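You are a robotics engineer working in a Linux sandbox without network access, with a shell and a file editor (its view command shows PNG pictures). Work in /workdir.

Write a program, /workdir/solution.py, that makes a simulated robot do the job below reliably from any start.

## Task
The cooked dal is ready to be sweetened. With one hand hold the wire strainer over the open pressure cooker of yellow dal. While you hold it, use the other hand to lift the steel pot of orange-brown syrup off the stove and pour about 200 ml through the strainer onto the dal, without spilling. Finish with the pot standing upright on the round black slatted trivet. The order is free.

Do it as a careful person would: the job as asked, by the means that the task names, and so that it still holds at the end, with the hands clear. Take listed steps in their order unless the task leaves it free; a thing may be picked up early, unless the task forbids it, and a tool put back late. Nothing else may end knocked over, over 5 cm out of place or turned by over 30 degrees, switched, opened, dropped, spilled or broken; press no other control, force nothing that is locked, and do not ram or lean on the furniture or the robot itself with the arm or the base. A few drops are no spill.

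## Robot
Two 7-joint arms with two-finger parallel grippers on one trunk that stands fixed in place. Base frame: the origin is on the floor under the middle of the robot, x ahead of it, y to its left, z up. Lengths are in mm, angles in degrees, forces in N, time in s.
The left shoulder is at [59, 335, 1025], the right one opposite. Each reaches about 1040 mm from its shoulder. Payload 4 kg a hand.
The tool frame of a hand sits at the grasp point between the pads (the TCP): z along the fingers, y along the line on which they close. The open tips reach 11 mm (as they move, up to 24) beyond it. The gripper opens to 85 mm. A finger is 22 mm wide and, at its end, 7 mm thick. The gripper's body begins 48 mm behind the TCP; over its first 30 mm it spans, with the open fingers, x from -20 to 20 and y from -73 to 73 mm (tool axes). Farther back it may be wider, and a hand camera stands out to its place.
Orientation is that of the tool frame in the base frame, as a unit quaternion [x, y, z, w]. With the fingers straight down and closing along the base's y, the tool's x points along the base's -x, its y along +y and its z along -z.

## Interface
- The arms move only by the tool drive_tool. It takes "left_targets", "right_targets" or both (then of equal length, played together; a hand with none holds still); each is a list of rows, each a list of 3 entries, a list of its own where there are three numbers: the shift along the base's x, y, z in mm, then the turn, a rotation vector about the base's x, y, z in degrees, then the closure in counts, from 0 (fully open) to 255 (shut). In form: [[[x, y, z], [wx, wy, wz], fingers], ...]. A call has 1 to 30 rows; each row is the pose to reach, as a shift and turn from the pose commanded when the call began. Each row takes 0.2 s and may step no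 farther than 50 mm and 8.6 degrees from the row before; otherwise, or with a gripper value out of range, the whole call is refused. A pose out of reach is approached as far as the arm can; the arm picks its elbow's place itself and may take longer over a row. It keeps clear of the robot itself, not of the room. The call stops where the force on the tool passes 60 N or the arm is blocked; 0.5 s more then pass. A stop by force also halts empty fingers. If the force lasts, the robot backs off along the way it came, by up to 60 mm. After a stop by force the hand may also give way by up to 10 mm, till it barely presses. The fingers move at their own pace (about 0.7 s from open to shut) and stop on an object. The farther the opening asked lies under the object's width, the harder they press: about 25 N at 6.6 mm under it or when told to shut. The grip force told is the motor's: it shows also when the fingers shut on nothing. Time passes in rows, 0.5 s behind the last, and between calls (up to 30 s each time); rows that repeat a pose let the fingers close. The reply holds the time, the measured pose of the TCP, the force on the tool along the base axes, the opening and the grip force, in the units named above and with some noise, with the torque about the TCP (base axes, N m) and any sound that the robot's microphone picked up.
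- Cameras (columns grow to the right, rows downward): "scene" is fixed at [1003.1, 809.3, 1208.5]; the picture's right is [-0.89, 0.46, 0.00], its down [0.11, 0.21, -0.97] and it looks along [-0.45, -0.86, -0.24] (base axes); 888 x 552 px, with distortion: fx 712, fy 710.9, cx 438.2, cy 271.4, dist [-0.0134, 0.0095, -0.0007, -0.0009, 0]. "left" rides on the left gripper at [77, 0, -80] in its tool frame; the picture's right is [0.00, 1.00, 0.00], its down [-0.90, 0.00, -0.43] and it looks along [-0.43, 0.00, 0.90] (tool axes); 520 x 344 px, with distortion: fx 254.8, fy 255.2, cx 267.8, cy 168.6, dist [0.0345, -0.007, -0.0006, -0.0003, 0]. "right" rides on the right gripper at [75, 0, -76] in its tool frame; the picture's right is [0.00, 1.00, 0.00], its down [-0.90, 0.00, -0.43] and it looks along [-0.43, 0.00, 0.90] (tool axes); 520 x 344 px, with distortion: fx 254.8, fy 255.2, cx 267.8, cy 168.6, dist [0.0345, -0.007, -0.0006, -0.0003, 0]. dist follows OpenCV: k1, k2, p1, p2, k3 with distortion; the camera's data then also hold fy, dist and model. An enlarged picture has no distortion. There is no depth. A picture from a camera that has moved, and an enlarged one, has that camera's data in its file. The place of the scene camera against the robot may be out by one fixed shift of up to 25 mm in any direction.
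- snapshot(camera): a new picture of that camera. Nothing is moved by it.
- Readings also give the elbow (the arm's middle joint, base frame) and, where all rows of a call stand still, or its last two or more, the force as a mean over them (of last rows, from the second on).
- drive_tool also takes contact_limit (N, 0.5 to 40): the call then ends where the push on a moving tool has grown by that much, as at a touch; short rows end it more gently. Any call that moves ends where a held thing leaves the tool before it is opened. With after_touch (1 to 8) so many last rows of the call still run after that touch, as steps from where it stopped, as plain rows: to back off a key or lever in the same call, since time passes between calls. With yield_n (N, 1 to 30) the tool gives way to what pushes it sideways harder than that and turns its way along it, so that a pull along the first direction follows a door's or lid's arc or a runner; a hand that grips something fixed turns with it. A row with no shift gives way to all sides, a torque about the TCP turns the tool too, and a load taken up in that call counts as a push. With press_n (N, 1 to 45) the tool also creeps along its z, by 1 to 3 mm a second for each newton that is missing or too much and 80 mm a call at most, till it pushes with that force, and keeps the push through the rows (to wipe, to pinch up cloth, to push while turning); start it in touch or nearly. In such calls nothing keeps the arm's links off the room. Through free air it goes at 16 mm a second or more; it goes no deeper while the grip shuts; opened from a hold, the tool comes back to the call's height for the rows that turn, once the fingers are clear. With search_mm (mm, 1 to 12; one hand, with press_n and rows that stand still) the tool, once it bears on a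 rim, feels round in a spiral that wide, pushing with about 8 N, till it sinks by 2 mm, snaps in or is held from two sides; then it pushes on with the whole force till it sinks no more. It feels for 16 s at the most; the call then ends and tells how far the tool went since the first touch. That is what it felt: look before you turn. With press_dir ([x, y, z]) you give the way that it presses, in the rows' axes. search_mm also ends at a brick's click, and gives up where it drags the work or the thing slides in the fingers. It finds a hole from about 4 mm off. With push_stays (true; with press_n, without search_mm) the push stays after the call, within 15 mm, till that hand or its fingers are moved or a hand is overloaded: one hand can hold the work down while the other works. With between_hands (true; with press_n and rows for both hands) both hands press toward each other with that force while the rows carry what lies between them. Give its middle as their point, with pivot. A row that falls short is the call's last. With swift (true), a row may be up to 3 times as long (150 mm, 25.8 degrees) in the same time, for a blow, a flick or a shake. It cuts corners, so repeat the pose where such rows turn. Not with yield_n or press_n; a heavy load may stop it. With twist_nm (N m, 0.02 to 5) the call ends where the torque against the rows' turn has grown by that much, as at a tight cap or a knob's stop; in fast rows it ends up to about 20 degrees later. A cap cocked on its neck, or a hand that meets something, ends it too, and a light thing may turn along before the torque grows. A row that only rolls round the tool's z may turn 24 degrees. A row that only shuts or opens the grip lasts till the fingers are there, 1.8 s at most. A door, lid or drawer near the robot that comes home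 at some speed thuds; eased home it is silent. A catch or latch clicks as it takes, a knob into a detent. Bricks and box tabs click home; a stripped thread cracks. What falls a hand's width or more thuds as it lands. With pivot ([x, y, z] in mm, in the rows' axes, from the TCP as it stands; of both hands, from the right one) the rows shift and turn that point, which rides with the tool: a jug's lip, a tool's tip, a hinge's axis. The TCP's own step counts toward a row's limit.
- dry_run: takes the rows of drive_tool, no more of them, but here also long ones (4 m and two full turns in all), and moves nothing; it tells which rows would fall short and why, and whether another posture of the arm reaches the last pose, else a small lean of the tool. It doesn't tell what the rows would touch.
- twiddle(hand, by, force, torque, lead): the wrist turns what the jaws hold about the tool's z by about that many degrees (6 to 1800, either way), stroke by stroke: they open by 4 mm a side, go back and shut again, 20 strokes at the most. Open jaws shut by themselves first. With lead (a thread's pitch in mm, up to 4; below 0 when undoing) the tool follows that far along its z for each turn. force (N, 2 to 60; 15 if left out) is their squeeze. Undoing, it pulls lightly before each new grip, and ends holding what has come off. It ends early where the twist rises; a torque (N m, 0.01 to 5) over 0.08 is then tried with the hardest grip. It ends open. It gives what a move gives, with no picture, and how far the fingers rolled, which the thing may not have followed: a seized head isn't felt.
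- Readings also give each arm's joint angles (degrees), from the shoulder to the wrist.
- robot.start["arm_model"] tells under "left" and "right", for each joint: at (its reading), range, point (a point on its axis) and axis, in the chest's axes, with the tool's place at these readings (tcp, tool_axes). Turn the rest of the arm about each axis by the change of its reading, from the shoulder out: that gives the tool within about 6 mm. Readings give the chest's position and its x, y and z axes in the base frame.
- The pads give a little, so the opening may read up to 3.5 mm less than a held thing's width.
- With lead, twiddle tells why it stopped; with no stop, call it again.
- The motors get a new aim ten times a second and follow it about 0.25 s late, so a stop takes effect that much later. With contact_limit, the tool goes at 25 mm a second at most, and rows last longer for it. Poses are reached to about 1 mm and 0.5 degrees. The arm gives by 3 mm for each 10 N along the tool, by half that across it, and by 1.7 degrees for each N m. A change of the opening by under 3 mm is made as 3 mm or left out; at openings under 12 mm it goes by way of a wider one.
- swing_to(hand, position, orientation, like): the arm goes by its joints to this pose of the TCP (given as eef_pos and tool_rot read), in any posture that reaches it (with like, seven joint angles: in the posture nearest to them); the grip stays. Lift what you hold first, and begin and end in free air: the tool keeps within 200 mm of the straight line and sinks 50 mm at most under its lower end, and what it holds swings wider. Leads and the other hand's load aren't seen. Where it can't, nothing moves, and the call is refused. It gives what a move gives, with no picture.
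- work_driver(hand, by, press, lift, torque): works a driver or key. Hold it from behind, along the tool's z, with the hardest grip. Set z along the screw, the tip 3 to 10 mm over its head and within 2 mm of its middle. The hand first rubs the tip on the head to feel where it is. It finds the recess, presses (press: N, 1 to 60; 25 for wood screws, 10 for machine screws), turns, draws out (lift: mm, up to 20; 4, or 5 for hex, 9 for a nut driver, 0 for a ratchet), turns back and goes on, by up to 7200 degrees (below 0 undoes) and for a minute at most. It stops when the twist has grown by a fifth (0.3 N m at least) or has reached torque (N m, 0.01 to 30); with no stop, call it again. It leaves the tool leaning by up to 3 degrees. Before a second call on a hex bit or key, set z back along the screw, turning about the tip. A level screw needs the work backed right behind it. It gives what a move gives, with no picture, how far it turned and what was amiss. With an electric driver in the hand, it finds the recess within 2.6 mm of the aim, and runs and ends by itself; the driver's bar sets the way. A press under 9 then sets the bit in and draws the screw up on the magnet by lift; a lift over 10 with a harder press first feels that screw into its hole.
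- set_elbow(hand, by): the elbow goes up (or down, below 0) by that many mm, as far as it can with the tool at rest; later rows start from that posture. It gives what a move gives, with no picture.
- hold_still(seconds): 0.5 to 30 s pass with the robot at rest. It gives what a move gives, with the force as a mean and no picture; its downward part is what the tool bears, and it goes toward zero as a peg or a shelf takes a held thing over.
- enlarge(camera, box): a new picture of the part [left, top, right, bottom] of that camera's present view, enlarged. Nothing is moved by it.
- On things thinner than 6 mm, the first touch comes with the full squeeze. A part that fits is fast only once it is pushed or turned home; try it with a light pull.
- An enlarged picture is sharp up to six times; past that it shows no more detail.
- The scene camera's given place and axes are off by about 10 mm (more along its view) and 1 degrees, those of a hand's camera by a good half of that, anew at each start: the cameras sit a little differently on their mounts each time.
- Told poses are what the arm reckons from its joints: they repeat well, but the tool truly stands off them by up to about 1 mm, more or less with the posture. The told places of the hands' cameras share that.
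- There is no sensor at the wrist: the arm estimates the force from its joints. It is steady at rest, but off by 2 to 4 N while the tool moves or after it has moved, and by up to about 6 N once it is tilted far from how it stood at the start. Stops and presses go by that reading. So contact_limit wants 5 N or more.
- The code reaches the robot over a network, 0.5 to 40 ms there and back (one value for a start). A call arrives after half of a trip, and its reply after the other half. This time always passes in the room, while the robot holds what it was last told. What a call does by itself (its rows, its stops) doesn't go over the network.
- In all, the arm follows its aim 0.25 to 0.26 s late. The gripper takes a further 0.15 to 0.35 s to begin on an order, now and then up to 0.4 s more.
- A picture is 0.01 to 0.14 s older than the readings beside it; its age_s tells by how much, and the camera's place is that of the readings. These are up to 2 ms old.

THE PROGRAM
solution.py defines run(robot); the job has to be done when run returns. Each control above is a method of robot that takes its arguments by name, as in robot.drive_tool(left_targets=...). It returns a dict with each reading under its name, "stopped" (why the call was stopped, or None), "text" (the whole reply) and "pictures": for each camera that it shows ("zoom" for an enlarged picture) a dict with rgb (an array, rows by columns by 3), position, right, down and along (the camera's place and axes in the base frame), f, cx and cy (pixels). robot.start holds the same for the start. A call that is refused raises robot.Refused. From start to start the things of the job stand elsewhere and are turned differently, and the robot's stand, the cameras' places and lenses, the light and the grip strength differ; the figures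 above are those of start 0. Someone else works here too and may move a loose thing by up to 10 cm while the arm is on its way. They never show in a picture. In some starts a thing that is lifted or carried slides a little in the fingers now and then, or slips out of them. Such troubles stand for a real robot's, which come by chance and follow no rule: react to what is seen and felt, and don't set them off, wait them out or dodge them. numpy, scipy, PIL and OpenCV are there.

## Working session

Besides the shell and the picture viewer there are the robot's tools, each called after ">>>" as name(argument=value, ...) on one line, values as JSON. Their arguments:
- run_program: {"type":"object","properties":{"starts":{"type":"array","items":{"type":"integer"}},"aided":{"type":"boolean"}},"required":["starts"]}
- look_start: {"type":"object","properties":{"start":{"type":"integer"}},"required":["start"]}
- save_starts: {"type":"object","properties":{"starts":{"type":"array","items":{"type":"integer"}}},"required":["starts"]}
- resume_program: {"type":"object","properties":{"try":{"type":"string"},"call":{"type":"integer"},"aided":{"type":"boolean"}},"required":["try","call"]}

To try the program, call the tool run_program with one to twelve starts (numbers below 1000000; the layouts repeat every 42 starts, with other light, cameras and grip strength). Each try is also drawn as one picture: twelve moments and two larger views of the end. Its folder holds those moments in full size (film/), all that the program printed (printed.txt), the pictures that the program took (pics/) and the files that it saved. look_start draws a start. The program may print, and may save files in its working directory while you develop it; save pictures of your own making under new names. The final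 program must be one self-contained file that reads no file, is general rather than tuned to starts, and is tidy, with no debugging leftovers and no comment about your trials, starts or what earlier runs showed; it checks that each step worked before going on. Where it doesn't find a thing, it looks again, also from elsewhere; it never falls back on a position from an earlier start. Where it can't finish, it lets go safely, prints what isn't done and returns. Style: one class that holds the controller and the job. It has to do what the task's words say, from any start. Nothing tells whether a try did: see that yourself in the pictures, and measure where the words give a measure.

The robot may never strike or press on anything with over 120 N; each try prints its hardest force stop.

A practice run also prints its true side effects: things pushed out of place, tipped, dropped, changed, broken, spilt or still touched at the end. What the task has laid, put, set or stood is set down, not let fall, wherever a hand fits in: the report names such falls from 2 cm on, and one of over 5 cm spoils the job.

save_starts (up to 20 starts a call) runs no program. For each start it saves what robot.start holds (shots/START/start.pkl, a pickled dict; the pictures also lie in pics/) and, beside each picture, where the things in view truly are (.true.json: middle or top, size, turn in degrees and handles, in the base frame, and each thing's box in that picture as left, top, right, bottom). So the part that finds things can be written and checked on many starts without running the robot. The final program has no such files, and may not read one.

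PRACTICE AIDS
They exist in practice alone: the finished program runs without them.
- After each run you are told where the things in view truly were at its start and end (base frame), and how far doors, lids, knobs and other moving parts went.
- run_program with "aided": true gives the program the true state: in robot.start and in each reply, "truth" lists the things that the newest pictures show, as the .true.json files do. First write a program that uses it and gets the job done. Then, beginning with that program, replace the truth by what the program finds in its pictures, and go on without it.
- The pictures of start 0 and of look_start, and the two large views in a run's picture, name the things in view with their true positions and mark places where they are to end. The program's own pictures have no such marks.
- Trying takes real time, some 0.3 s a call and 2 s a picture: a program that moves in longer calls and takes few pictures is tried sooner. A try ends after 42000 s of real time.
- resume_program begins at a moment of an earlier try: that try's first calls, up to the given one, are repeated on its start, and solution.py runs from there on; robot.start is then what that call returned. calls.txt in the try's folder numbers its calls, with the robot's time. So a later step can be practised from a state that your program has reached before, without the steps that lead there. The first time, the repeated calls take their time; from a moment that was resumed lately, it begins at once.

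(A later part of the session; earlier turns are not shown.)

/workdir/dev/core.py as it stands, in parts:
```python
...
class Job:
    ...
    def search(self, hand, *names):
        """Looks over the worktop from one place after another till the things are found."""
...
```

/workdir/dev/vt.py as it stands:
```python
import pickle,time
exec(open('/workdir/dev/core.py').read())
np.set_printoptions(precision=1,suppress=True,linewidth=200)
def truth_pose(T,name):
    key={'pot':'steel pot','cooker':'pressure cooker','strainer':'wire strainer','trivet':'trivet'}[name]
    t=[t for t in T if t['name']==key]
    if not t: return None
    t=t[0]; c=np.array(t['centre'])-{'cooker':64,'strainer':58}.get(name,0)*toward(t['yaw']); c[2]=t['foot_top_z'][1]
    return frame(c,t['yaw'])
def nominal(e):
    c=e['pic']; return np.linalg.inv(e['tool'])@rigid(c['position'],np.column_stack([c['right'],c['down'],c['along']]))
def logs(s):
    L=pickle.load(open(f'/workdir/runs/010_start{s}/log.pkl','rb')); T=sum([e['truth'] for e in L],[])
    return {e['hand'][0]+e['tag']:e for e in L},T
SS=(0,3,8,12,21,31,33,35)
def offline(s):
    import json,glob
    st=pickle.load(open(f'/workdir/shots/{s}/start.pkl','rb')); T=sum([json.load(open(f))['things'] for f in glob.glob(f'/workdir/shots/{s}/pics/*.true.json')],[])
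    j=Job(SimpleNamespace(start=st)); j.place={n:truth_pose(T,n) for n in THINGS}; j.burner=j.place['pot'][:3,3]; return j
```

```bash
cd /workdir; sed -n 430,830p dev/job.py
```

```text
        for aside in range(0, 701, 20):
            goal = self.within_reach("left", shifted(self.strainer_over_cooker(STRAINER_LIFT), (0, aside, 0)), 280.0, 705.0)
            strainer = placed(goal @ self.held["strainer"], BODIES["strainer"])
            if spheres_gap(self.limb("left", goal), way) > 70 and spheres_gap(strainer, way) > 35:
                break
        self.lift_to("left", goal[2, 3], CARRY)
        self.travel("left", goal, CARRY)

    def clamp_for_pot(self):
        """The clamp that comes from the front, between the burner's prongs and clear of the cooker."""
        grip = clamp_grip()

        def margin(tool):
            return min(self.cooker_gap(placed(backed(tool, STAND_OFF), np.vstack([HAND, KNUCKLES]))), 20)

        tools = [frame(self.place["pot"][:3, 3], heading) @ grip.tool for heading in (6, 0, -6, 12, -12)]
        return max(tools, key=margin), grip

    def rim_for_pot(self, hand):
        """The firmest grip on the pot's rim that a hand can reach."""
        centre, options = self.place["pot"][:3, 3], []
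        outward = bearing(centre - self.arm[hand].shoulder)
        for aside, slant in product((0, 25, -25, 50, -50, 75), RIM_SLANTS):
            grip = rim_grip(*slant)
            tool = frame(centre, outward + aside - bearing(-backed(grip.tool, self.arm[hand].hand)[:3, 3])) @ grip.tool
            margin = min(self.ease(hand, tool), self.ease(hand, backed(tool, STAND_OFF)), self.room_gap(placed(tool, HAND)),
                         self.spot_on_trivet(hand, grip.tool)[1])
            options.append((margin, tool, grip))
            if margin > 12:
                break
        return max(options, key=lambda option: option[0])[1:]

    def grip_for_strainer(self):
        """The most upright grip that has room here and gives the arm enough reach at the cooker."""
        def merit(lean):
            grip = strainer_grip(lean).tool
            tools = [backed(self.place["strainer"] @ grip, by) for by in (0, STAND_OFF)]
            here = min(min(self.room_gap(placed(tool, HAND[1:])), self.ease("left", tool) + 25) for tool in tools)
            there = max(self.ease("left", frame(self.ring_place(15), handle) @ grip) for handle in range(60, 131, 10))
            return 10 * min(here, 10) + min(there, 35)

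        grip = strainer_grip(max((0, 5, 10, 15, 20, 25, -5, -10, -15), key=merit))
        return self.place["strainer"] @ grip.tool, grip

    def spot_on_trivet(self, hand, grip):
        """The pot's pose on the trivet with its flange clear of the stove, and the hand's margin there."""
        centre = self.place["trivet"][:3, 3] + POT_HEIGHT * UP
        flange = arc(POT_RADIUS, spacing=8.0)[:, :4] * (1, 1, 1, 0)
        spots = [centre + offset * toward(a) for offset in (0, 4, 8, 12, 16, 20) for a in range(0, 360, 30)]
        spot = max(spots, key=lambda s: min(self.room_gap(placed(frame(s), flange)), 8) - 0.1 * norm(s - centre))
        straight = bearing(spot - self.arm[hand].shoulder) - bearing(-backed(grip, self.arm[hand].hand)[:3, 3])

        def margin(aside):
            tool = frame(spot, straight + aside) @ grip
            gap = self.room_gap(placed(tool, HAND))
            return min(gap, self.ease(hand, tool), self.ease(hand, shifted(tool, 160 * UP)) + 30, 40)

        aside = max(range(-120, 121, 10), key=lambda aside: margin(aside) - 0.03 * abs(aside))
        return frame(spot, straight + aside), margin(aside)

    # Taking and leaving

    def take(self, name, grip_for):
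        """Brings the open fingers round a thing, looking again on the way, and shuts them."""
        hand, least = self.hand_of[name], 0.6 if name == "strainer" else 0.45
        self.disturbed.add(name)
        goal, grip = grip_for()
        ready = backed(goal, STAND_OFF)
        self.lift_to(hand, self.worktop + 290)
        self.closure[hand] = grip.ajar
        self.pass_by(hand, shifted(ready, max(self.worktop + 290 - ready[2, 3], 20) * UP))
        self.move(hand, ready, CARRY, 12.0)
        if not self.stands_still(self.look(hand), hand, name, least):
            raise RuntimeError(f"the {name} is no longer where it was")
        goal, self.grip[name] = grip_for()
        self.move(hand, backed(goal, 45), GENTLE)
        if self.feel_toward(hand, goal, GENTLE, 9, 5) and self.stands_still(self.look(hand), hand, name, least):
            self.set_fingers(hand, (grip.ajar + 2 * grip.near) // 3, grip.near, SHUT, SHUT)
            if abs(self.opening(name) - grip.width) < 6:
                self.held[name] = inv(self.grip[name].tool)
                return
        self.let_go(name)
        raise RuntimeError(f"the {name} was not between the fingers")

    def lift_off(self, name, *shifts):
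        """Lifts a thing a little; if it does not follow the fingers, it is set down again."""
        hand = self.hand_of[name]
        path = [shifted(self.tool(hand), by) for by in (0 * UP, *shifts)]
        self.drive(hand, path, LIFTING)
        if not self.sits_well(name) or self.tipping(name) > 6:
            self.drive(hand, path[::-1], LIFTING, touch=15)
            self.held[name] = inv(self.grip[name].tool)
            self.let_go(name)
            raise RuntimeError(f"the {name} did not follow the fingers")

    def let_go(self, name):
        hand, grip = self.hand_of[name], self.grip[name]
        if name in self.held:
            self.place[name] = self.pose_of(name)
            del self.held[name]
        if self.closure[hand] != grip.ajar:
            self.set_fingers(hand, grip.near, (grip.ajar + 2 * grip.near) // 3, grip.ajar, grip.ajar)
        self.pass_by(hand, backed(self.tool(hand), STAND_OFF), GENTLE)

    def lower_onto(self, name, pose, press, slack):
        """Lowers a thing till it stands at a pose; tells whether nothing stopped it sooner."""
        hand = self.hand_of[name]
        self.move(hand, self.tool_for(name, shifted(pose, 12 * UP)), GENTLE)
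        return self.feel_toward(hand, self.tool_for(name, shifted(pose, -press * UP)), CREEP, 7, press + slack)

    # The steps of the job

    def survey(self):
        self.stand_back("left")
        self.search("right", "cooker", "pot")
        self.gauge()
        self.full_ml, self.burner = self.left_ml, self.place["pot"][:3, 3]
        self.find("cooker")
        self.stand_back("right")
        self.search("left", "strainer", "trivet")
        self.calibrate("strainer")
        self.worktop = self.place["strainer"][2, 3] - STRAINER_HEIGHT
        self.find("trivet")
        self.strainer_home = self.place["strainer"]

    def find_anew(self, name):
        """Finds a thing again, with the other hand out of the way, if it may have been moved."""
        if name in self.disturbed:
            self.stand_back(OTHER[self.hand_of[name]])
            self.find(name)
            if name == "strainer" or self.place[name][2, 3] > self.burner[2] - 30:
                self.calibrate(name)

    def take_strainer(self):
        self.find_anew("strainer")
        self.take("strainer", self.grip_for_strainer)
        self.strainer_at_home = False
        self.lift_off("strainer", 25 * UP)

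    def rest_strainer(self):
        """Sets down a strainer that hangs in the fingers, drawing it along so that it comes level."""
        self.held["strainer"] = inv(self.grip["strainer"].tool)
        self.carry_strainer_over(self.strainer_home)
        home = self.tool_for("strainer", self.strainer_home)
        self.pass_by("left", shifted(home, 90 * UP - 60 * self.strainer_home[:3, 0]), CARRY)
        self.feel_toward("left", home, GENTLE, 12, 5)
        self.let_go("strainer")

    def require_strainer(self):
        if not self.sits_well("strainer"):
            self.rest_strainer()
            raise RuntimeError("the strainer has turned in the fingers")

    def clamp_pot(self):
        self.find_anew("pot")
        self.stand_back("right")
        self.cock_wrist()
        self.plan_pour()
        tool, grip = self.clamp_for_pot()
        ready = backed(tool, STAND_OFF)
        self.make_way(self.tool("right"), shifted(ready, 110 * UP), ready, tool, self.plan.staging @ grip.tool)
        self.require_strainer()
        self.take("pot", self.clamp_for_pot)
        self.lift_off("pot", 25 * UP)

    def check_cooker(self):
        """Looks past the strainer whether the cooker is where it was last seen."""
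        view, before = self.look("left"), self.place["cooker"]
        if not self.stands_still(view, "left", "cooker", 0.42):
            seen = detect(view, self.mount["left"], "cooker", before[:3, 3], 200)
            if seen is None:
                raise RuntimeError("cannot see the cooker under the strainer")
            if distance(seen, before) > 9:
                self.place["cooker"] = seen
                raise RuntimeError("the cooker is no longer where it was")

    def line_up(self):
        """Brings the strainer into the cooker's mouth, with the pot waiting beside it."""
        self.plan_pour()
        self.make_way(self.tool("right"), self.tool_for("pot", self.plan.staging))
        self.stand_back("right")
        if not self.sits_well("pot"):
            self.return_pot()
            raise RuntimeError("the pot sits too loosely for pouring")
        self.require_strainer()
        self.pass_by("left", self.strainer_over_cooker(STRAINER_LIFT), CARRY)
        self.require_strainer()
        self.check_cooker()
        self.move("left", self.strainer_over_cooker(), CARRY)

    def check_seats(self):
        """Measures both grips, and brings the strainer back under the lip if it has slid."""
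        for name in ("pot", "strainer"):
            if not self.sits_well(name):
                raise RuntimeError(f"the {name} has turned in the fingers")
        if norm(self.pose_of("strainer")[:3, 3] - self.plan.ring) > 8:
            self.move("left", self.strainer_over_cooker(), GENTLE)

    def tilt_pot(self, end, pace):
        start = tilt_of(self.pose_of("pot"))
        tilts = np.linspace(start, end, int(abs(end - start) / 2) + 2)[1:]
        path = [self.tool_for("pot", pouring_pose(self.plan.ring, self.plan.heading, tilt)) for tilt in tilts]
        self.drive("right", [self.tool("right")] + path, pace)

    def pour(self):
        """Tilts the pot slowly till it can hold no more than is to stay in it, and lets that run off."""
        onset = tilt_for_volume(self.left_ml + 50)
        steepest = tilt_for_volume(self.full_ml - WANTED_ML - CLINGING_ML)
        self.check_seats()
        self.move("right", self.tool_for("pot", pouring_pose(self.plan.ring, self.plan.heading, 0)), CARRY)
        try:
            self.tilt_pot(onset, TIPPING)
            self.check_seats()
            self.gauged, self.pours = False, self.pours + 1
            self.tilt_pot(steepest - 3, POURING)
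            self.sits_well("pot")
            self.tilt_pot(steepest, POURING)
            self.wait(RUN_OFF_S)
        finally:
            if "pot" in self.held:
                self.tilt_pot(0, TIPPING)
                self.wait(DRIP_S)
                self.stand_back("right")

    def return_strainer(self):
        """Lays the strainer where it was first seen, and looks whether it lies there."""
        self.stand_back("right")
        if "strainer" not in self.held:
            self.take_strainer()
        self.sits_well("strainer")
        self.carry_strainer_over(self.strainer_home)
        self.require_strainer()
        self.pass_by("left", self.tool_for("strainer", shifted(self.strainer_rest(), 40 * UP)), CARRY)
        self.require_strainer()
        if not self.lower_onto("strainer", self.strainer_rest(), 0.0, 10):
            raise RuntimeError("something is in the strainer's place")
        self.let_go("strainer")
        self.find("strainer")
        if distance(self.place["strainer"], self.strainer_home) > 30 or tilt_of(self.place["strainer"]) > 8:
            raise RuntimeError("the strainer does not lie as it did")
        self.strainer_at_home = True

    def return_pot(self):
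        """Stands the pot on the burner again."""
        hand = self.hand_of["pot"]
        self.stand_back(OTHER[hand])
        self.sits_well("pot")
        self.place["pot"] = frame(self.burner + 12 * unit((self.arm[hand].shoulder - self.burner) * (1, 1, 0)))
        heading = bearing(self.clamp_for_pot()[0][:3, 2]) if self.pot_is_clamped() else self.heading_of("pot")
        spot = frame(self.place["pot"][:3, 3], heading)
        self.carry_over("pot", spot, self.burner[2] + POT_LIFT)
        self.raise_elbow(hand, 2.0)
        self.sits_well("pot")
        if not self.lower_onto("pot", spot, 5, 6):
            raise RuntimeError("something is in the pot's way on the burner")
        self.let_go("pot")
        self.place["pot"] = spot
        self.rise(hand)

    def pinch_pot(self):
        """Takes the pot by its rim with the hand that has less far to reach, here and at the trivet."""
        self.find_anew("pot")
        ends = np.array([self.place[name][:2, 3] for name in ("pot", "trivet")])
        hand = min(self.arm, key=lambda hand: norm(ends - self.arm[hand].shoulder[:2], axis=1).max())
        self.hand_of["pot"] = hand
        self.stand_back(OTHER[hand])
        self.take("pot", lambda: self.rim_for_pot(hand))
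        inward = toward(bearing(-self.outreach(hand, self.tool(hand))))
        self.lift_off("pot", 14 * UP, 26 * UP + 15 * inward)

    def watch_trivet(self, spot):
        """Aims the free hand's camera at the trivet, from a side that the pot and its arm leave free."""
        carrier, centre = self.hand_of["pot"], self.place["trivet"][:3, 3]
        hand, down = OTHER[carrier], self.tool_for("pot", spot)
        way = self.way_of(carrier, self.held["pot"], self.tool(carrier), shifted(down, 170 * UP), down)
        sense = np.sign(self.arm[carrier].shoulder[1])

        def merit(tool):
            eye = (tool @ self.mount[hand])[:3, 3]
            sight = np.array([[*(centre + t * (eye - centre)), 30] for t in np.linspace(0.2, 1, 9)])
            return min(spheres_gap(self.limb(hand, tool), way) - 50, spheres_gap(sight, self.limb(carrier, down)),
                       self.ease(hand, tool) + 15, 40)

        outward = bearing(centre - self.arm[hand].shoulder)
        tools = [self.vantage(hand, centre, sense * side - outward, dip, away, 0)
                 for (dip, away), side in product(((44, 480), (35, 600), (28, 700)), (70, 85, 55, 100))]
        self.rise(hand)
        self.pass_by(hand, max(tools, key=merit))

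    def trivet_in_place(self, least):
        """Whether the watching camera shows the trivet where it was last seen."""
        hand = OTHER[self.hand_of["pot"]]
        return self.stands_still(self.look(hand, self.place["trivet"][:3, 3], 150), hand, "trivet", least)

    def follow_trivet(self):
        """Finds a trivet that has been moved, with the pot held out of the way."""
        self.stand_back(self.hand_of["pot"])
        self.hand_of["trivet"] = OTHER[self.hand_of["pot"]]
        self.find("trivet")
        self.stand_back(self.hand_of["trivet"])

    def set_pot_down(self):
        hand = self.hand_of["pot"]
        spot = self.spot_on_trivet(hand, inv(self.held["pot"]))[0]
        self.watch_trivet(spot)
        if self.trivet_in_place(0.5):
            self.sits_well("pot")
            self.carry_over("pot", spot, self.burner[2] + 25)
            self.sits_well("pot")
            self.move(hand, self.tool_for("pot", shifted(spot, 45 * UP)), CARRY)
            self.sits_well("pot")
            if self.trivet_in_place(0.3) and self.lower_onto("pot", spot, 7, 6):
                self.let_go("pot")
                self.rise(hand)
                return
        self.follow_trivet()
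        raise RuntimeError("the trivet is no longer where it was")

    def check_pot_on_trivet(self):
        """Looks whether the pot stands level over the trivet's middle and at the trivet's height."""
        hand, centre = OTHER[self.hand_of["pot"]], self.place["trivet"][:3, 3]
        view = self.look(hand, centre + 40 * UP, 150)
        pose, grade = refit(view, self.mount[hand], "pot", frame(self.place["pot"][:3, 3]), outline_of("pot"),
                            (8, 8, 8, 3, 3, 0), (14, 7, 3, 2))
        off = pose[:3, 3] - centre - POT_HEIGHT * UP
        if grade < 0.5 or tilt_of(pose) > 5 or norm(off[:2]) > 35 or abs(off[2]) > 10:
            raise RuntimeError("the pot does not stand well on the trivet")
        self.pot_on_trivet = True

    def poured_ml(self):
        return self.full_ml - self.left_ml

    def sweeten(self):
        """Pours, and tops up if the level shows that too little has run."""
        if self.strainer_home is None:
            self.survey()
        while True:
            if not self.gauged:
                self.clear_hands()
                self.gauge()
            if self.poured_ml() > WANTED_ML - SHORT_ML or self.pours == POURS:
                return
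            if "strainer" not in self.held:
                self.take_strainer()
            if "pot" not in self.held:
                self.clamp_pot()
            self.line_up()
            self.pour()

    def clear_hands(self):
        if not self.strainer_at_home:
            self.return_strainer()
        if self.pot_is_clamped():
            self.return_pot()

    def put_away(self):
        if "strainer" in self.held:
            self.put_down("strainer")
        if self.pot_is_clamped():
            self.return_pot()
        if "pot" not in self.held:
            self.pinch_pot()
        self.set_pot_down()
        self.check_pot_on_trivet()

    def put_down(self, name):
        """Lowers a thing onto whatever is under it, and lets go."""
        hand = self.hand_of[name]
        self.feel_toward(hand, shifted(self.tool(hand), (self.worktop - self.tool(hand)[2, 3]) * UP), GENTLE, 7, 1)
        self.let_go(name)
        self.rise(hand)

    def keep_trying(self, task, times):
        for _ in range(times):
            try:
                task()
                return True
            except (RuntimeError, self.robot.Refused) as trouble:
                print(f"Trouble: {trouble}.")
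        return False

    def run(self):
        self.keep_trying(self.sweeten, TROUBLES)
        if self.strainer_home is not None:
            self.keep_trying(self.clear_hands, 2)
            self.keep_trying(self.put_away, TROUBLES)
        if "pot" in self.held:
            self.keep_trying(self.return_pot, 1)
        for name in list(self.held):
            self.keep_trying(lambda: self.put_down(name), 1)
        for hand in self.arm:
            self.keep_trying(lambda: self.rise(hand), 1)
        print(f"Poured about {self.poured_ml():.0f} ml." if self.gauged else "The amount poured is not measured.")
        undone = {"pouring the syrup": self.gauged and self.poured_ml() <= WANTED_ML - SHORT_ML,
                  "putting the strainer back": not self.strainer_at_home,
                  "standing the pot on the trivet": not self.pot_on_trivet}
        for step in filter(undone.get, undone):
            print(f"Not done: {step}.")
```

```bash
cd /workdir; cat dev/hooks.py; echo ------; cat dev/r9.py; echo ------; cat dev/r10.py; echo -----; cat dev/ed.py; cat dev/sweep.sh; cat dev/tr.sh
```

```text
# ---------------- dev hooks (not part of the final program)
import sys, random, pickle, time, base64, zlib, traceback
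np.set_printoptions(precision=1, suppress=True, linewidth=200)
KEY={'pot':'steel pot','cooker':'pressure cooker','strainer':'wire strainer','trivet':'trivet'}
LOG=open('log.txt','w')
GRADE=[0,np.eye(4)]; _refit=refit
def refit(*a,**k):
    p,g=_refit(*a,**k); GRADE[:]=g,p; return p,g
class Stop(BaseException): pass
class Proxy:
    def __init__(s, robot, start, n=0, limit=3600):
        s.r=robot; s.start=start; s.Refused=robot.Refused; s.n=n; s.t0=time.time(); s.limit=limit; s.truth={}; s.last=None; s.trace=open('trace.txt','w')
        for t in start.get('truth') or []: s.truth[t['name']]=t
    def __getattr__(s,name):
        f=getattr(s.r,name)
        def call(**k):
            if time.time()-s.t0>s.limit: raise Stop('watchdog')
            t=time.time(); r=f(**k); s.n+=1; s.last=r
            for x in r.get('truth') or []: s.truth[x['name']]=x
            h='left' if 'left_targets' in k or k.get('camera')=='left' or k.get('hand')=='left' else 'right'
            st=[x.name for x in traceback.extract_stack()[:-1] if x.name not in('run','<module>')][-5:]
            s.trace.write(f"{s.n} {name[:5]} {h[0]} {'>'.join(st)} n{len(k.get(h+'_targets',[]))} t{r.get('clock',0):.1f} real{time.time()-t:.1f} p{np.array(r.get(h+'_eef_pos',[0]))} q{np.round(r.get(h+'_joint angles',[0])).astype(int)} w{r.get(h+'_gripper_width')} g{r.get(h+'_grasp_force')} F{np.array(r.get(h+'_force',[0]))} {r.get('stopped') or ''}\n"); s.trace.flush()
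            return r
        return call
class Dev(Job):
    def true(s,name):
        t=s.robot.truth.get(KEY[name])
        if not t: return None
        c=np.array(t['centre'])-{'cooker':64,'strainer':58}.get(name,0)*toward(t['yaw']); c[2]=t['foot_top_z'][1]
        return frame(c,t['yaw']),t['tilt']
    def report(s,tag,*names):
        o=f'[{s.robot.n} t{s.readings["clock"]:.0f} r{time.time()-s.robot.t0:.0f}] {tag}'
        for n in names:
            p=s.pose_of(n) if n in s.held else s.place.get(n); t=s.true(n)
            if p is None: continue
            o+=f' | {n[:4]} '+(f'{p[:3,3]} yaw {bearing(p[:3,0]):.0f} tilt {tilt_of(p):.1f}' if t is None else f'err {p[:3,3]-t[0][:3,3]} yaw {wrap(bearing(p[:3,0])-bearing(t[0][:3,0])) if THINGS[n].turns==360 else 0:.0f} tilt {tilt_of(p):.1f}/{t[1]}')
        LOG.write(o+'\n'); LOG.flush()
    def look(s,hand,*a):
        v=Job.look(s,hand,*a); st=[x.name for x in traceback.extract_stack()[:-1]][-2:]
        pickle.dump(dict(pic=list(s.robot.last['pictures'].values())[0],tool=v.tool,hand=hand,mount=s.mount[hand],truth=list(s.robot.truth.values()),place=s.place,held=s.held,hand_of=s.hand_of,where=st,width=s.readings[hand+'_gripper_width']),open(f'v{s.robot.n:03d}_{hand[0]}_{st[-1]}.pkl','wb'))
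        return v
    def stands_still(s,view,hand,name,*a):
        r=Job.stands_still(s,view,hand,name,*a); s.report(f'still {r} {GRADE[0]:.2f}',name); return r
    def sits_well(s,name):
        old=s.held[name]; v=Job.sits_well(s,name); d=inv(old)@s.held[name]
        s.report(f'seat {v} q{GRADE[0]:.2f} tip{s.tipping(name):.1f} off{distance(inv(s.held[name]),s.grip[name].tool):.1f} d{norm(d[:3,3]):.1f}mm {turn_between(np.eye(4),d)[:2]} w{s.readings[s.hand_of[name]+"_gripper_width"]} g{s.readings[s.hand_of[name]+"_grasp_force"]:.0f}',name); return v
    def calibrate(s,name,*a):
        v=Job.calibrate(s,name,*a); s.report('cal',name); return v
    def find(s,name): Job.find(s,name); s.report('find',name)
    def gauge(s):
        Job.gauge(s); s.report(f'gauge {s.left_ml:.0f}')
    def plan_pour(s):
        Job.plan_pour(s); s.report(f'plan heading {s.plan.heading} handle {s.plan.handle}')
    def check_pot_on_trivet(s):
        try: Job.check_pot_on_trivet(s)
        finally: s.report(f'ontrivet {GRADE[0]:.2f} {GRADE[1][:3,3]-s.place["trivet"][:3,3]} tilt {tilt_of(GRADE[1]):.1f}','pot','trivet')
    def keep_trying(s,task,times):
        def t():
            try: task()
            except (RuntimeError,s.robot.Refused) as e:
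                s.report('TROUBLE '+'>'.join(x.name for x in traceback.extract_tb(e.__traceback__)[2:])+' '+str(e)[:150]); raise
        return Job.keep_trying(s,t,times)
    def mark(s,tag):
        d={k:v for k,v in s.__dict__.items() if k!='robot'}; d['readings']={k:v for k,v in s.readings.items() if k!='pictures'}
        st=dict(s.robot.start); st['pictures']={k:{**p,'rgb':p['rgb']*0} for k,p in st['pictures'].items()}
        pickle.dump((d,st,s.robot.n),open(f'mark_{tag}.pkl','wb')); s.report('MARK '+tag)
def make(robot,limit=3600):
    if 'STATE' in globals():
        d,st,n=pickle.loads(zlib.decompress(base64.b64decode(STATE))); j=Dev.__new__(Dev); j.__dict__.update(d); j.robot=Proxy(robot,st,n,limit); return j
    return Dev(Proxy(robot,robot.start,0,limit))
def steps(j,*names):
    try:
        for n in names:
            (getattr(j,n) if isinstance(n,str) else (lambda:n(j)))(); j.mark(n if isinstance(n,str) else n.__name__)
    except Stop as e: print('STOP',e); j.mark('fail')
    except Exception: print(traceback.format_exc()[-500:]); j.mark('fail')
def marked(cls,*names):
    for n in names:
        def f(s,*a,_f=getattr(cls,n),_n=n):
            r=_f(s,*a); s.mark(f'{s.robot.n:03d}_{_n}'); return r
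        f.__name__=n; setattr(cls,n,f)
marked(Dev,'survey','take_strainer','clamp_pot','line_up','pour','return_strainer','return_pot','pinch_pot','set_pot_down')
------
def dry(s):
    s.check_seats()
    s.move("right", s.tool_for("pot", pouring_pose(s.plan.ring, s.plan.heading, 0)), CARRY)
    s.check_seats(); base=s.tool('right'); s.weak=s.readings['right_grasp_force']<27
    rows=[s.tool_for('pot',pouring_pose(s.plan.ring,s.plan.heading,t)) for t in range(4,45,4)]
    r=s.robot.dry_run(right_targets=[[(p-base)[:3,3].tolist(),turn_between(base,p).tolist(),255] for p in rows]); s.report('dry '+r['text'][:150].replace('\n',' '))
    s.gauged, s.pours = False, s.pours + 1
Dev.pour=dry
_g=Dev.gauge
def g2(s):
    _g(s)
    if s.pours: s.left_ml-=200
Dev.gauge=g2
_l=Dev.lift_off
def l2(s,name,*a):
    if name=='pot' and s.pours and s.weak: raise Stop('weak hand: no wedge with a full pot')
    _l(s,name,*a)
Dev.lift_off=l2
def run(robot):
    j=make(robot,2400); steps(j,'run')
------
def peek(s,tag):
    for c in ('left','right','scene'):
        pic=s.robot.snapshot(camera=c)['pictures'][c]
        pickle.dump(dict(pic=pic,tool=s.tool(c) if c!='scene' else None,hand=c,mount=s.mount.get(c),truth=list(s.robot.truth.values()),pot=s.pose_of('pot') if 'pot' in s.held else None),open(f'p{s.robot.n:03d}_{c[0]}_{tag}.pkl','wb'))
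    s.report(f'peek {tag} F{np.array(s.readings["right_force"])} L{np.array(s.readings["left_force"])}','pot','strainer')
_t=Dev.tilt_pot
def tilt_pot(s,end,pace):
    _t(s,end,pace); peek(s,f'tilt{end:.0f}')
Dev.tilt_pot=tilt_pot
_w=Dev.wait
def wait(s,t):
    _w(s,t); peek(s,'wait')
Dev.wait=wait
_g=Dev.gauge
def gauge(s):
    try: _g(s)
    except RuntimeError as e:
        if not s.pours or 'level' not in str(e): raise
        s.report('NO LEVEL'); s.gauged=True
    if s.pours and s.poured_ml()<170: s.report('NO TOP-UP'); s.pours=POURS
Dev.gauge=gauge
def run(robot):
    j=make(robot,23000); steps(j,'run')
-----
class Ed:
    def __init__(s,p): s.p='/workdir/dev/'+p; s.s=open(s.p).read()
    def rep(s,a,b):
        assert s.s.count(a)==1,(a,s.s.count(a)); s.s=s.s.replace(a,b); return s
    def between(s,a,b,new):
        assert s.s.count(a)==1,(a,s.s.count(a)); i=s.s.index(a); k=s.s.index(b,i); s.s=s.s[:i]+new+s.s[k:]; return s
    def save(s): open(s.p,'w').write(s.s)
#!/bin/bash
cd /workdir; python3 dev/mk.py; (python3 dev/mock.py $(seq 0 19) > /tmp/m1.txt 2>&1 & python3 dev/mock.py $(seq 20 39) > /tmp/m2.txt 2>&1; wait); cat /tmp/m1.txt /tmp/m2.txt | awk 'NF>4' | uniq | cut -c1-250
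#!/bin/bash
# tr.sh run from to [hand]: compact trace
awk -v a=$2 -v b=$3 -v h=${4:-.} '$1>=a && $1<=b && ($2=="drive"||$2=="set_e"||$2=="swing") && $3~h' runs/$1/trace.txt | sed -E 's/ drive / /; s/>drive//; s/ [a-z0-9_<>]*>([a-z_]+>[a-z_]+>[a-z_]+) / \1 /; s/stopped in row/ST/; s/; the commanded.*//; s/\((right|left) hand\): the arm was//; s/ +/ /g; s/\.[0-9]( |\])/\1/g; s/pass_by>move/pm/; s/\[ /[/g' | cut -c1-170
```

```bash
cd /workdir; ls runs | tail -12; cat runs/022_start34/log.txt | cut -c1-200; dev/tr.sh 022_start34 45 90 r
```

```text
021_start60
021_start81
022_start0
022_start11
022_start13
022_start28
022_start3
022_start34
022_start50
022_start60
022_start81
022_start9
[15 t29 r41] cal | pot err [ 0.4 -1.   0.3] yaw 0 tilt 0.1/0
[15 t29 r41] gauge 494
[17 t32 r47] find | cook err [ 0.  -2.3 -0.2] yaw 0 tilt 0.0/0
[29 t54 r86] cal | stra err [-0.1 -1.  -1.2] yaw -1 tilt 0.1/0
[32 t60 r95] find | triv err [ 0.9  1.2 -2.4] yaw 0 tilt 0.0/0
[32 t60 r95] MARK 032_survey
[36 t68 r107] still True 0.91 | stra err [ 1.  -1.1 -1. ] yaw -1 tilt 0.1/0
[39 t72 r118] still False 0.28 | stra err [ -3.5  82.3 -26. ] yaw 1 tilt 0.1/14
[40 t74 r120] TROUBLE f>take_strainer>take the strainer was not between the fingers
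[44 t82 r130] find | stra err [ -5.3   4.1 -20.9] yaw -1 tilt 14.0/14
[53 t99 r157] cal | stra err [ -5.3   5.  -20.9] yaw -1 tilt 14.1/14
[57 t107 r166] still True 0.93 | stra err [ -4.5   4.8 -20.5] yaw -1 tilt 14.1/14
[60 t111 r172] still True 0.90 | stra err [ -3.2   4.  -19.9] yaw -1 tilt 14.1/14
[63 t114 r183] seat True q0.98 tip0.4 off0.2 d0.7mm [-0.2 -0.4] w13.7 g20 | stra err [ -4.7   4.8 -20.7] yaw -1 tilt 13.7/14
[63 t114 r183] MARK 063_take_strainer
[64 t122 r193] plan heading 40 handle 100
[70 t147 r233] seat True q0.97 tip7.6 off0.3 d10.1mm [-0.1 -7.2] w14.1 g20 | stra err [  1.2  -1.3 -25.6] yaw -0 tilt 7.1/7
[73 t151 r241] still True 0.94 | pot err [-2.4  0.  -0.5] yaw 0 tilt 0.0/0
[76 t155 r247] still True 0.82 | pot err [-1.7 -0.3 -1. ] yaw 0 tilt 0.0/0
[79 t160 r259] seat True q0.74 tip0.9 off0.8 d0.7mm [-0.3 -0.8] w71.8 g19 | pot err [-2.   0.8 -0.3] yaw 0 tilt 0.7/0
[79 t160 r259] MARK 079_clamp_pot
[79 t160 r259] plan heading 40 handle 90
[83 t170 r567] seat False q-0.10 tip0.9 off0.8 d0.0mm [-0.  0.] w83.6 g19 | pot err [-5.5 -3.4 -9.2] yaw 0 tilt 0.3/24
[85 t172 r703] seat False q-0.16 tip0.9 off0.8 d0.0mm [-0.  0.] w83.6 g19 | pot err [-6.3 -4.1 -8.7] yaw 0 tilt 0.1/24
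[86 t176 r950] TROUBLE f>line_up>f>return_pot>carry_over>travel>pass_by>move>drive>check_loads the pot slipped out of the fingers
[92 t192 r1597] find | pot err [  0.8   6.3 -40.7] yaw 0 tilt 0.0/14
[94 t203 r1976] plan heading 40 handle 90
[96 t206 r2119] seat True q0.88 tip7.6 off0.3 d0.1mm [ 0. -0.] w14.1 g20 | stra err [ 0.8  1.3 -2.7] yaw -0 tilt 0.2/1
[100 t213 r2354] TROUBLE f>clamp_pot>take>move the right arm cannot get to [ 500. -142.  835.]
[106 t230 r3057] find | pot err [  5.7   5.1 -41. ] yaw 0 tilt 0.0/14
[108 t241 r3474] plan heading 40 handle 90
[110 t245 r3638] seat True q0.87 tip10.1 off0.3 d3.4mm [-0.  -2.5] w14.1 g20 | stra err [  1.   -0.2 -10.1] yaw -0 tilt 2.5/2
[114 t251 r3877] TROUBLE f>clamp_pot>take>move the right arm cannot get to [ 505. -143.  835.]
[120 t270 r4580] find | pot err [  4.1   6.7 -42.5] yaw 0 tilt 0.0/14
[122 t281 r5012] plan heading 40 handle 90
[124 t285 r5163] seat False q0.65 tip22.4 off0.8 d17.0mm [ -0.2 -12.4] w14.1 g20 | stra err [  1.2  -0.  -40.2] yaw -0 tilt 12.1/10
[129 t300 r5703] TROUBLE f>clamp_pot>require_strainer the strainer has turned in the fingers
[135 t318 r6359] find | stra err [ 0.1  0.5 -1.5] yaw -0 tilt 0.0/0
[144 t334 r6957] cal | stra err [-0.4  0.2 -1.3] yaw -0 tilt 0.1/0
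[148 t341 r7225] still True 0.84 | stra err [-0.1 -0.2 -1.1] yaw -1 tilt 0.1/0
[151 t345 r7364] still True 0.78 | stra err [ 0.6 -0.3 -1. ] yaw -1 tilt 0.1/0
[153 t349 r7505] TROUBLE f>take_strainer>lift_off>drive>check_loads the strainer slipped out of the fingers
[157 t358 r7827] find | stra err [ 0.7  0.  -1.4] yaw -0 tilt 0.0/0
[166 t374 r8364] cal | stra err [ 0.4  0.4 -1.9] yaw -0 tilt 0.1/0
[170 t381 r8634] still True 0.86 | stra err [ 1.3 -1.2 -1.6] yaw -0 tilt 0.0/0
[173 t385 r8785] still True 0.79 | stra err [ 2.6 -1.9 -1.3] yaw -0 tilt 0.0/0
[176 t389 r8947] seat True q1.00 tip7.7 off0.2 d10.7mm [-0.  -7.7] w14.1 g20 | stra err [  2.7  -1.9 -27.8] yaw 0 tilt 7.8/7
[179 t395 r9169] TROUBLE f>take_strainer>lift_off the strainer did not follow the fingers
[184 t404 r9539] find | stra err [ 0.5  0.5 -2.6] yaw 0 tilt 0.0/0
[193 t420 r10166] cal | stra err [ 0.2 -0.1 -1.3] yaw 0 tilt 0.1/0
[197 t428 r10425] still True 0.85 | stra err [ 0.8 -0.6 -1.1] yaw 0 tilt 0.1/0
[200 t431 r10560] still True 0.79 | stra err [ 1.4 -0.6 -1.1] yaw 0 tilt 0.1/0
[203 t436 r10728] seat True q1.00 tip0.7 off0.2 d1.0mm [-0.2 -0.6] w13.7 g20 | stra err [ 0.2  0.4 -2.5] yaw 0 tilt 0.9/0
[203 t436 r10728] MARK 203_take_strainer
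[204 t438 r10807] TROUBLE f>clamp_pot>find_anew>stand_back>carry_strainer_over>carry_over>pass_by>move>drive>check_loads the strainer slipped out of the fingers
[221 t469 r12007] TROUBLE f>return_strainer>f>take_strainer>find_anew>find>find>search cannot find the strainer
[235 t493 r12906] TROUBLE f>return_strainer>f>take_strainer>find_anew>find>find>search cannot find the strainer
[238 t500 r13143] find | pot err [  5.1   1.  -37.4] yaw 0 tilt 0.0/12
[242 t511 r13479] still False 0.32 | pot err [  5.1   1.  -37.4] yaw 0 tilt 0.0/12
[242 t511 r13479] TROUBLE f>pinch_pot>take the pot is no longer where it was
[246 t517 r13675] find | pot err [  4.    1.7 -30.8] yaw 0 tilt 0.0/12
[249 t523 r13853] still False 0.33 | pot err [  4.    1.7 -30.8] yaw 0 tilt 0.0/12
[249 t523 r13853] TROUBLE f>pinch_pot>take the pot is no longer where it was
[253 t529 r14029] find | pot err [  3.7   2.1 -32.4] yaw 0 tilt 0.0/12
[256 t536 r14226] still False 0.32 | pot err [  3.7   2.1 -32.4] yaw 0 tilt 0.0/12
[256 t536 r14226] TROUBLE f>pinch_pot>take the pot is no longer where it was
[260 t543 r14440] find | pot err [  3.4   0.9 -31.4] yaw 0 tilt 0.0/12
[263 t549 r14610] still False 0.31 | pot err [  3.4   0.9 -31.4] yaw 0 tilt 0.0/12
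[263 t549 r14610] TROUBLE f>pinch_pot>take the pot is no longer where it was
[267 t555 r14785] find | pot err [  3.9   2.2 -31.6] yaw 0 tilt 0.0/12
[270 t560 r14960] still False 0.33 | pot err [  3.9   2.2 -31.6] yaw 0 tilt 0.0/12
[270 t560 r14960] TROUBLE f>pinch_pot>take the pot is no longer where it was
[274 t566 r15136] find | pot err [  3.5   2.5 -32.9] yaw 0 tilt 0.0/12
[277 t572 r15311] still False 0.32 | pot err [  3.5   2.5 -32.9] yaw 0 tilt 0.0/12
[277 t572 r15311] TROUBLE f>pinch_pot>take the pot is no longer where it was
[281 t578 r15487] find | pot err [  3.7   1.2 -31.4] yaw 0 tilt 0.0/12
[284 t584 r15660] still False 0.33 | pot err [  3.7   1.2 -31.4] yaw 0 tilt 0.0/12
[284 t584 r15660] TROUBLE f>pinch_pot>take the pot is no longer where it was
[288 t589 r15837] find | pot err [  3.6   2.1 -30.8] yaw 0 tilt 0.0/12
[291 t595 r16011] still False 0.34 | pot err [  3.6   2.1 -30.8] yaw 0 tilt 0.0/12
[291 t595 r16011] TROUBLE f>pinch_pot>take the pot is no longer where it was
[293 t598 r16094] MARK run
64 swing r clamp_pot>cock_wrist>swing_to n0 t122 real10 p[782 -334 1138] q[-5 30 -6 110 0 -48 94] w85 g0 F[0 0 0] 
71 r take>pm n9 t149 real3 p[745 -13 1088] q[31 41 -9 100 -38 -58 118] w85 g0 F[-0 1 0] 
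72 r clamp_pot>take>move n8 t151 real4 p[744 -14 984] q[31 54 -8 102 -32 -70 109] w85 g0 F[-1 1 0] 
74 r clamp_pot>take>move n3 t152 real1 p[762 -11 982] q[31 55 -8 98 -32 -67 110] w85 g0 F[-0 1 -0] 
75 r clamp_pot>take>feel_toward n6 t154 real3 p[807 -5 980] q[29 58 -7 89 -32 -61 112] w85 g0 F[-1 3 -1. ] 
77 r clamp_pot>take>set_fingers n4 t157 real4 p[806 -5 980] q[29 57 -7 89 -32 -60 113] w71 g18 F[-2 1 0] 
78 r f>clamp_pot>lift_off n6 t159 real5 p[806 -5 1005] q[29 55 -7 89 -33 -59 114] w71 g19 F[0. 1 -10] 
81 r carry_over>pm n4 t163 real2 p[806 -5 1029] q[29 52 -7 89 -34 -56 116] w71 g19 F[1 0 -8] 
82 r travel>pm n29 t169 real292 p[370 -470 1031] q[-68 39 14 126 117 -102 80] w83 g19 F[-0 2 -9] 
86 r travel>pm n29 t176 real246 p[602 -301 1031] q[-27 38 -6 137 48 -81 88] w2 g1 F[-0 2 0] ST 14 (right hand): the held thing left the tool
87 r lift_to>pm n3 t178 real102 p[602 -300 1086] q[-28 27 -7 135 50 -73 78] w0 g15 F[-0 2. 1] 
88 r find>rise>set_fingers n1 t179 real64 p[602 -300 1086] q[-28 27 -7 135 50 -73 78] w85 g0 F[-0 2. 1] 
89 r rise>pm n4 t181 real52 p[691 -321. 1129] q[-26 28 -8 117 53 -61 64] w85 g0 F[-0 1 -1] 
90 swing r find>rise>swing_to n0 t189 real331 p[449 -438 1128] q[-14 12 2 78 0 90 1] w85 g0 F[1 2. 0] 
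```

```bash
cd /workdir; cat dev/mock.py; cat dev/tw.py
```

```text
# kinematic robot (pseudo-inverse) + truth-based perception
exec(open('/workdir/dev/vt.py').read())
import sys,traceback
class Ref(Exception): pass
def rod(a,t):
    K=np.array([[0,-a[2],a[1]],[a[2],0,-a[0]],[-a[1],a[0],0]]); return np.eye(3)+np.sin(t)*K+(1-np.cos(t))*K@K
def FK(m,q,chest):
    R=np.eye(3); t=np.array(chest,float); pts=[]; axs=[]
    for a,p,at,x in zip(m['axis'],m['point'],m['at'],q):
        pts.append(R@p+t); axs.append(R@a); r=rod(a,np.radians(x-at)); t=t+R@(p-r@p); R=R@r
    return rigid(R@m['tcp']+t,Rotation.from_matrix(R@m['tool_axes'].T).as_matrix()),np.array(pts),np.array(axs)
class Mock:
    Refused=Ref
    def __init__(s,start):
        s.start=start; s.r=dict(start); s.t=0; s.log=[]; s.j=None; s.chest=start['chest position']
        s.m={h:{k:np.array(v,float) for k,v in start['arm_model'][h].items()} for h in OTHER}
        s.q={h:np.array(start[h+'_joint angles'],float) for h in OTHER}; s.stat={}
    def fk(s,h,q=None): return FK(s.m[h],s.q[h] if q is None else q,s.chest)
    def ik(s,h,q,goal,n=3,lam=1e-4):
        lo,hi=s.m[h]['range'].T
        for _ in range(n):
            T,pts,ax=s.fk(h,q); J=np.vstack([np.cross(ax,T[:3,3]-pts).T/1000,ax.T]); e=np.r_[(goal-T)[:3,3]/1000,np.radians(turn_between(T,goal))]
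            free=np.ones(7)
            for _ in range(3):
                d=np.degrees((J*free).T@np.linalg.solve((J*free)@(J*free).T+lam*np.eye(6),e)); v=0.35*(np.maximum(lo+20-q,0)-np.maximum(q-hi+20,0)); d=d+v-np.linalg.pinv(J)@J@v; bad=((q+d>hi)&(d>0))|((q+d<lo)&(d<0))
                if not bad.any(): break
                free[bad]=0
            q=np.clip(q+d*min(1,20/max(np.abs(d).max(),1e-9)),lo,hi)
        return q
    def out(s):
        for h in OTHER:
            T,pts,_=s.fk(h); s.r[h+'_eef_pos']=T[:3,3]; s.r[h+'_tool_rot']=Rotation.from_matrix(T[:3,:3]).as_quat(); s.r[h+'_elbow']=pts[3]; s.r[h+'_joint angles']=s.q[h].copy()
        s.r['stopped']=None; s.r['clock']=s.t; return dict(s.r)
    def body(s,h):
        T,p,_=s.fk(h); j=s.j
        arm=np.vstack([placed(T,HAND),*([*(p[3]+t*(p[5]-p[3])),48] for t in (0,.25,.5,.75)),*([*(p[1]+t*(p[3]-p[1])),48] for t in (.5,.75))])
        load=[placed(T@j.held[n],BODIES[n]) for n in j.held if j.hand_of[n]==h]
        return arm,load
    def note(s,h,step):
        j=s.j; T,p,ax=s.fk(h); q=s.q[h]; lo,hi=s.m[h]['range'].T
        st=[x.name for x in traceback.extract_stack() if x.name in STEPS]; key=(st[-1] if st else '-',h[0]); d=s.stat.setdefault(key,{})
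        def mn(k,v,tag=''):
            if k not in d or v<d[k][0]: d[k]=(v,tag,q.round().astype(int).tolist())
        lim=np.minimum(q-lo,hi-q); mn('lim',lim.min(),f'J{lim.argmin()+1}')
        a,la=s.body(h); b,lb=s.body(OTHER[h]); mn('arms',spheres_gap(a,b))
        if la or lb: mn('load',min([spheres_gap(x,b) for x in la]+[spheres_gap(x,a) for x in lb]))
        mn('room',s.room.room_gap(a[1:]))
        if 'pot' not in j.held and key[0] not in('clamp_pot','pinch_pot','return_pot','set_pot_down'): mn('pot',np.min(drum_gap(a[:,:3],j.place.get('pot',s.room.place['pot'])[:3,3],90)-a[:,3]))
        if j.has_pot(h):
            S,E,W=p[1],p[3],p[5]; z=T[:3,2]; w=7.0 if j.pours else 9
            items=[(1.1636,S+100*unit(E-S)),(1.1636,S+328*unit(E-S)),(.93,E+75*unit(W-E)),(.678,E+272*unit(W-E)),(.678,W+45*z),(.5,W+135*z),(.9,W+217*z),(.1,apply(T,[77,0,-80])),(w/9.81,(T@j.held['pot'])[:3,3])]
            mn('-tq',-abs(sum(np.cross(c-S,[0,0,-9.81*k])@ax[1] for k,c in items))/1000); mn('-step',-step)
    def drive_tool(s,left_targets=None,right_targets=None,contact_limit=None):
        h='left' if left_targets else 'right'; rows=left_targets or right_targets; j=s.j
        assert len(rows)<=30
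        P=np.array([[0,0,0]]+[r[0] for r in rows],float); R=Rotation.from_rotvec(np.array([[0,0,0]]+[r[1] for r in rows],float),degrees=True)
        st=norm(np.diff(P,axis=0),axis=1); an=np.degrees((R[1:]*R[:-1].inv()).magnitude())
        if st.max()>50 or an.max()>8.6: raise Ref(f'step {st.max()} {an.max()}')
        base=s.fk(h)[0] if not getattr(s,'more',0) else s.cmd
        for p,r in zip(P[1:],R[1:]):
            g=rigid(base[:3,3]+p,r.as_matrix()@base[:3,:3]); q0=s.q[h]; s.q[h]=s.ik(h,q0,g); s.note(h,np.abs(s.q[h]-q0).max())
            if distance(s.fk(h)[0],g)>15: break
        c=rows[-1][2]; w=85*(1-c/255)
        if c==255: w=j.grip['pot'].width if 'pot' in j.grip and j.hand_of['pot']==h else 13
        s.r[h+'_gripper_width']=w; s.t+=(np.maximum(st/25,0.2).sum() if contact_limit else 0.2*len(rows))+0.5
        if s.verbose: print('   ',h[0],'>'.join(x.name for x in traceback.extract_stack()[-6:-2]),len(rows),s.fk(h)[0][:3,3].round(),s.q[h].round())
        return s.out()
    def hold_still(s,seconds): s.t+=seconds; return s.out()
    def set_elbow(s,hand,by):
        T,p,_=s.fk(hand); goal=p[3,2]+by; lo,hi=s.m[hand]['range'].T
        for _ in range(150):
            T1,p,ax=s.fk(hand); J=np.vstack([np.cross(ax,T1[:3,3]-p).T/1000,ax.T]); n=np.linalg.svd(J)[2][-1]
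            q=max((s.ik(hand,s.q[hand]+k*2*n,T,1) for k in (1,-1)),key=lambda q:np.sign(by)*s.fk(hand,q)[1][3,2]); z=s.fk(hand,q)[1][3,2]
            if (z-p[3,2])*by<=0 or (p[3,2]-goal)*by>0 or (np.minimum(q-lo,hi-q)<1).any(): break
            s.q[hand]=q
        s.t+=2
        if s.verbose: print('    elbow',s.q[hand].round())
        return s.out()
    def swing_to(s,hand,position,orientation,like):
        g=rigid(position,Rotation.from_quat(orientation).as_matrix()); q0=s.q[hand]; q1=s.ik(hand,np.array(like,float),g,40)
        if distance(s.fk(hand,q1)[0],g)>2: raise Ref('swing')
        for t in np.linspace(0,1,15): s.q[hand]=q0+t*(q1-q0); s.note(hand,0)
        s.t+=3
        if s.verbose: print('    swing',s.q[hand].round())
        return s.out()
import os
TIP=float(os.environ.get('TIP',0)); FAIL=os.environ.get('FAIL')
STEPS=('survey','take_strainer','clamp_pot','line_up','pour','return_strainer','return_pot','gauge','pinch_pot','set_pot_down')
def mock(n,verbose=False,edit=None):
    j=room=offline(n)
    if edit: edit(room)
    truth=dict(j.place); st=j.robot.start; m=Mock(st); m.room=room; m.verbose=verbose; j=Job(m); m.j=j; g=globals()
    g['detect']=lambda view,mount,name,around,half: truth[name] if name=='strainer' else j.place.get(name,truth[name])
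    g['refit']=lambda view,mount,name,pose,*a:(pose,1.0); g['fit']=lambda views,mount,pose,*a,**k:(pose,mount,1.0)
    g['syrup_level']=lambda *a: -41.3 if not j.pours else -54.0
    g['print']=lambda *a,**k: None if str(a[0]).startswith(('Poured','Trouble: mock')) else sys.stdout.write(' '.join(map(str,a))+'\n')
    j.look=lambda hand,*a: SimpleNamespace(tool=j.tool(hand))
    if TIP:
        lo=j.lift_off
        def lift(name,*a):
            lo(name,*a); g=j.grip[name].tool
            if name=='strainer': j.held[name]=dipped(j.held[name],g[:3,3],-TIP)
            elif FAIL and not hasattr(j,'failed'):
                j.failed=1; j.drive('right',[j.tool('right'),shifted(j.tool('right'),-25*UP)],LIFTING); j.let_go('pot'); raise RuntimeError('mock slip')
        j.lift_off=lift
    j.run(); o=[]
    LIM={'lim':6,'arms':25,'load':15,'room':2,'pot':25,'-tq':-34.45,'-step':-13}
    for k,d in m.stat.items():
        for w,(v,tag,q) in d.items():
            if v<LIM[w]: o.append(f'{k[0]}/{k[1]}:{w}{tag}={v:.1f}'+(str(q) if verbose else ''))
    print(n,round(m.t),j.hand_of['pot'][0],j.plan and f'h{j.plan.heading}/{j.plan.handle}',*o)
    return j,m
if __name__=='__main__':
    a=sys.argv[1:]; v='v' in a
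    for n in (range(40) if 'all' in a else map(int,[x for x in a if x!='v'])): mock(n,v)
import sys,glob,pickle,re
exec(open('/workdir/dev/head.py').read())
for run in sorted(glob.glob(f'runs/{sys.argv[1]}_start*')):
    W={}; w0=None
    for l in open(run+'/trace.txt'):
        w=l.split(); m=re.search(r' w([0-9.]+) g([-0-9.]+)',l)
        if w[2]=='r' and m:
            W[int(w[0])]=float(m.group(1))
            if 'clamp_pot>take>set_fingers' in l: w0=(float(m.group(1)),float(m.group(2)))
            if 'clamp_pot>lift_off' in l and w[1]=='drive': w1=float(m.group(1))
    o=f'{run[-7:]} close {w0} lift {w1}:'
    for f in sorted(glob.glob(run+'/p*_r_*.pkl'))[:4]:
        d=pickle.load(open(f,'rb')); n=int(f.split('/p')[-1][:3]); w=W[max(k for k in W if k<=n)]
        t=[x for x in d['truth'] if x['name']=='steel pot'][0]; nom=d['tool']@inv(clamp_grip().tool)
        loc=apply(inv(nom),t['centre'])
        o+=f" | w{w} nom{tilt_of(nom):.1f} est{tilt_of(d['pot']):.1f} T{t['tilt']} h{np.diff(t['foot_top_z'])[0]:.0f}"
    print(o)
print(t)
```

```bash
cd /workdir; cat > dev/cl.py <<'E'
import sys,glob,re
for pat in sys.argv[1:]:
  for run in sorted(glob.glob(f'runs/{pat}_start*')):
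    o=''; last=None; g=[]
    for l in open(run+'/trace.txt'):
        w=l.split(); m=re.search(r' w([0-9.]+) g([-0-9.]+)',l)
        if w[2]=='r' and m:
            W,G=float(m.group(1)),float(m.group(2))
            if G>10 and W>60:
                g.append(G)
                if last is None or abs(W-last)>0.7:
                    st=w[3].split('>'); k=[x for x in st if x in('set_fingers','lift_off','carry_over','travel','tilt_pot','lower_onto','pour','dry','feel_toward')]
                    o+=f' {w[0]}{k[0][:5] if k else st[-1][:5]}:{W}'; last=W
            else:
                if last is not None: o+=' |' if W>60 else ' LOST|'
                last=None
    if g: print(run[5:],f'g{min(g):.0f}-{max(g):.0f}',o)
E
python3 dev/cl.py 020 021 022
```

```text
020_start0 g23-24  52set_f:72.3 90carry:73.3
020_start12 g39-40  72set_f:72.5 |
020_start20 g32-36  74set_f:72.0 80carry:70.8 |
020_start25 g35-36  50set_f:72.3 |
020_start3 g33-38  50set_f:71.8 55carry:71.1 |
020_start33 g36-37  51set_f:72.0 |
020_start34 g18-20  73set_f:71.8 82carry:73.0 |
020_start39 g21-23  52set_f:72.0 57carry:71.1 86carry:72.8
020_start77 g26-27  51set_f:72.5 |
020_start8 g27-28  77set_f:72.0 81carry:72.9 |
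021_start0 g23-24  54set_f:72.3 145carry:73.3 |
021_start11 g25-26  53set_f:72.3 |
021_start13 g19-20  52set_f:71.8 |
021_start25 g35-36  51set_f:72.0 |
021_start3 g33-38  52set_f:71.8 57carry:71.1 |
021_start31 g35-36  54set_f:72.4 |
021_start34 g18-19  53set_f:71.8 58carry:73.3 |
021_start50 g25-26  53set_f:72.4 |
021_start60 g39-40  75set_f:72.4 76lift_:78.0 78lift_:74.0 |
021_start81 g40-44  54set_f:72.0 59carry:69.2 61carry:68.5 |
022_start0 g23-24  81set_f:72.3 86carry:73.3 142carry:72.0 |
022_start11 g25-26  53set_f:72.0 57carry:72.8 87pour:72.0 |
022_start13 g18-20  52set_f:72.6 53lift_:71.8 82pour:72.6 113carry:71.8 |
022_start28 g32-35  53set_f:72.0 57carry:71.0 58carry:71.7 |
022_start3 g37-38  79set_f:72.6 80lift_:71.8 175trave:70.3 |
022_start34 g19-20  77set_f:71.8 82carry:83.6 LOST|
022_start50 g25-26  53set_f:72.4 |
022_start60 g40-42  75set_f:72.4 90pour:69.5 |
022_start81 g43-44  107set_f:72.0 112carry:70.5 168carry:68.5 |
022_start9 g35-36  53set_f:72.6 54lift_:71.8 |
```

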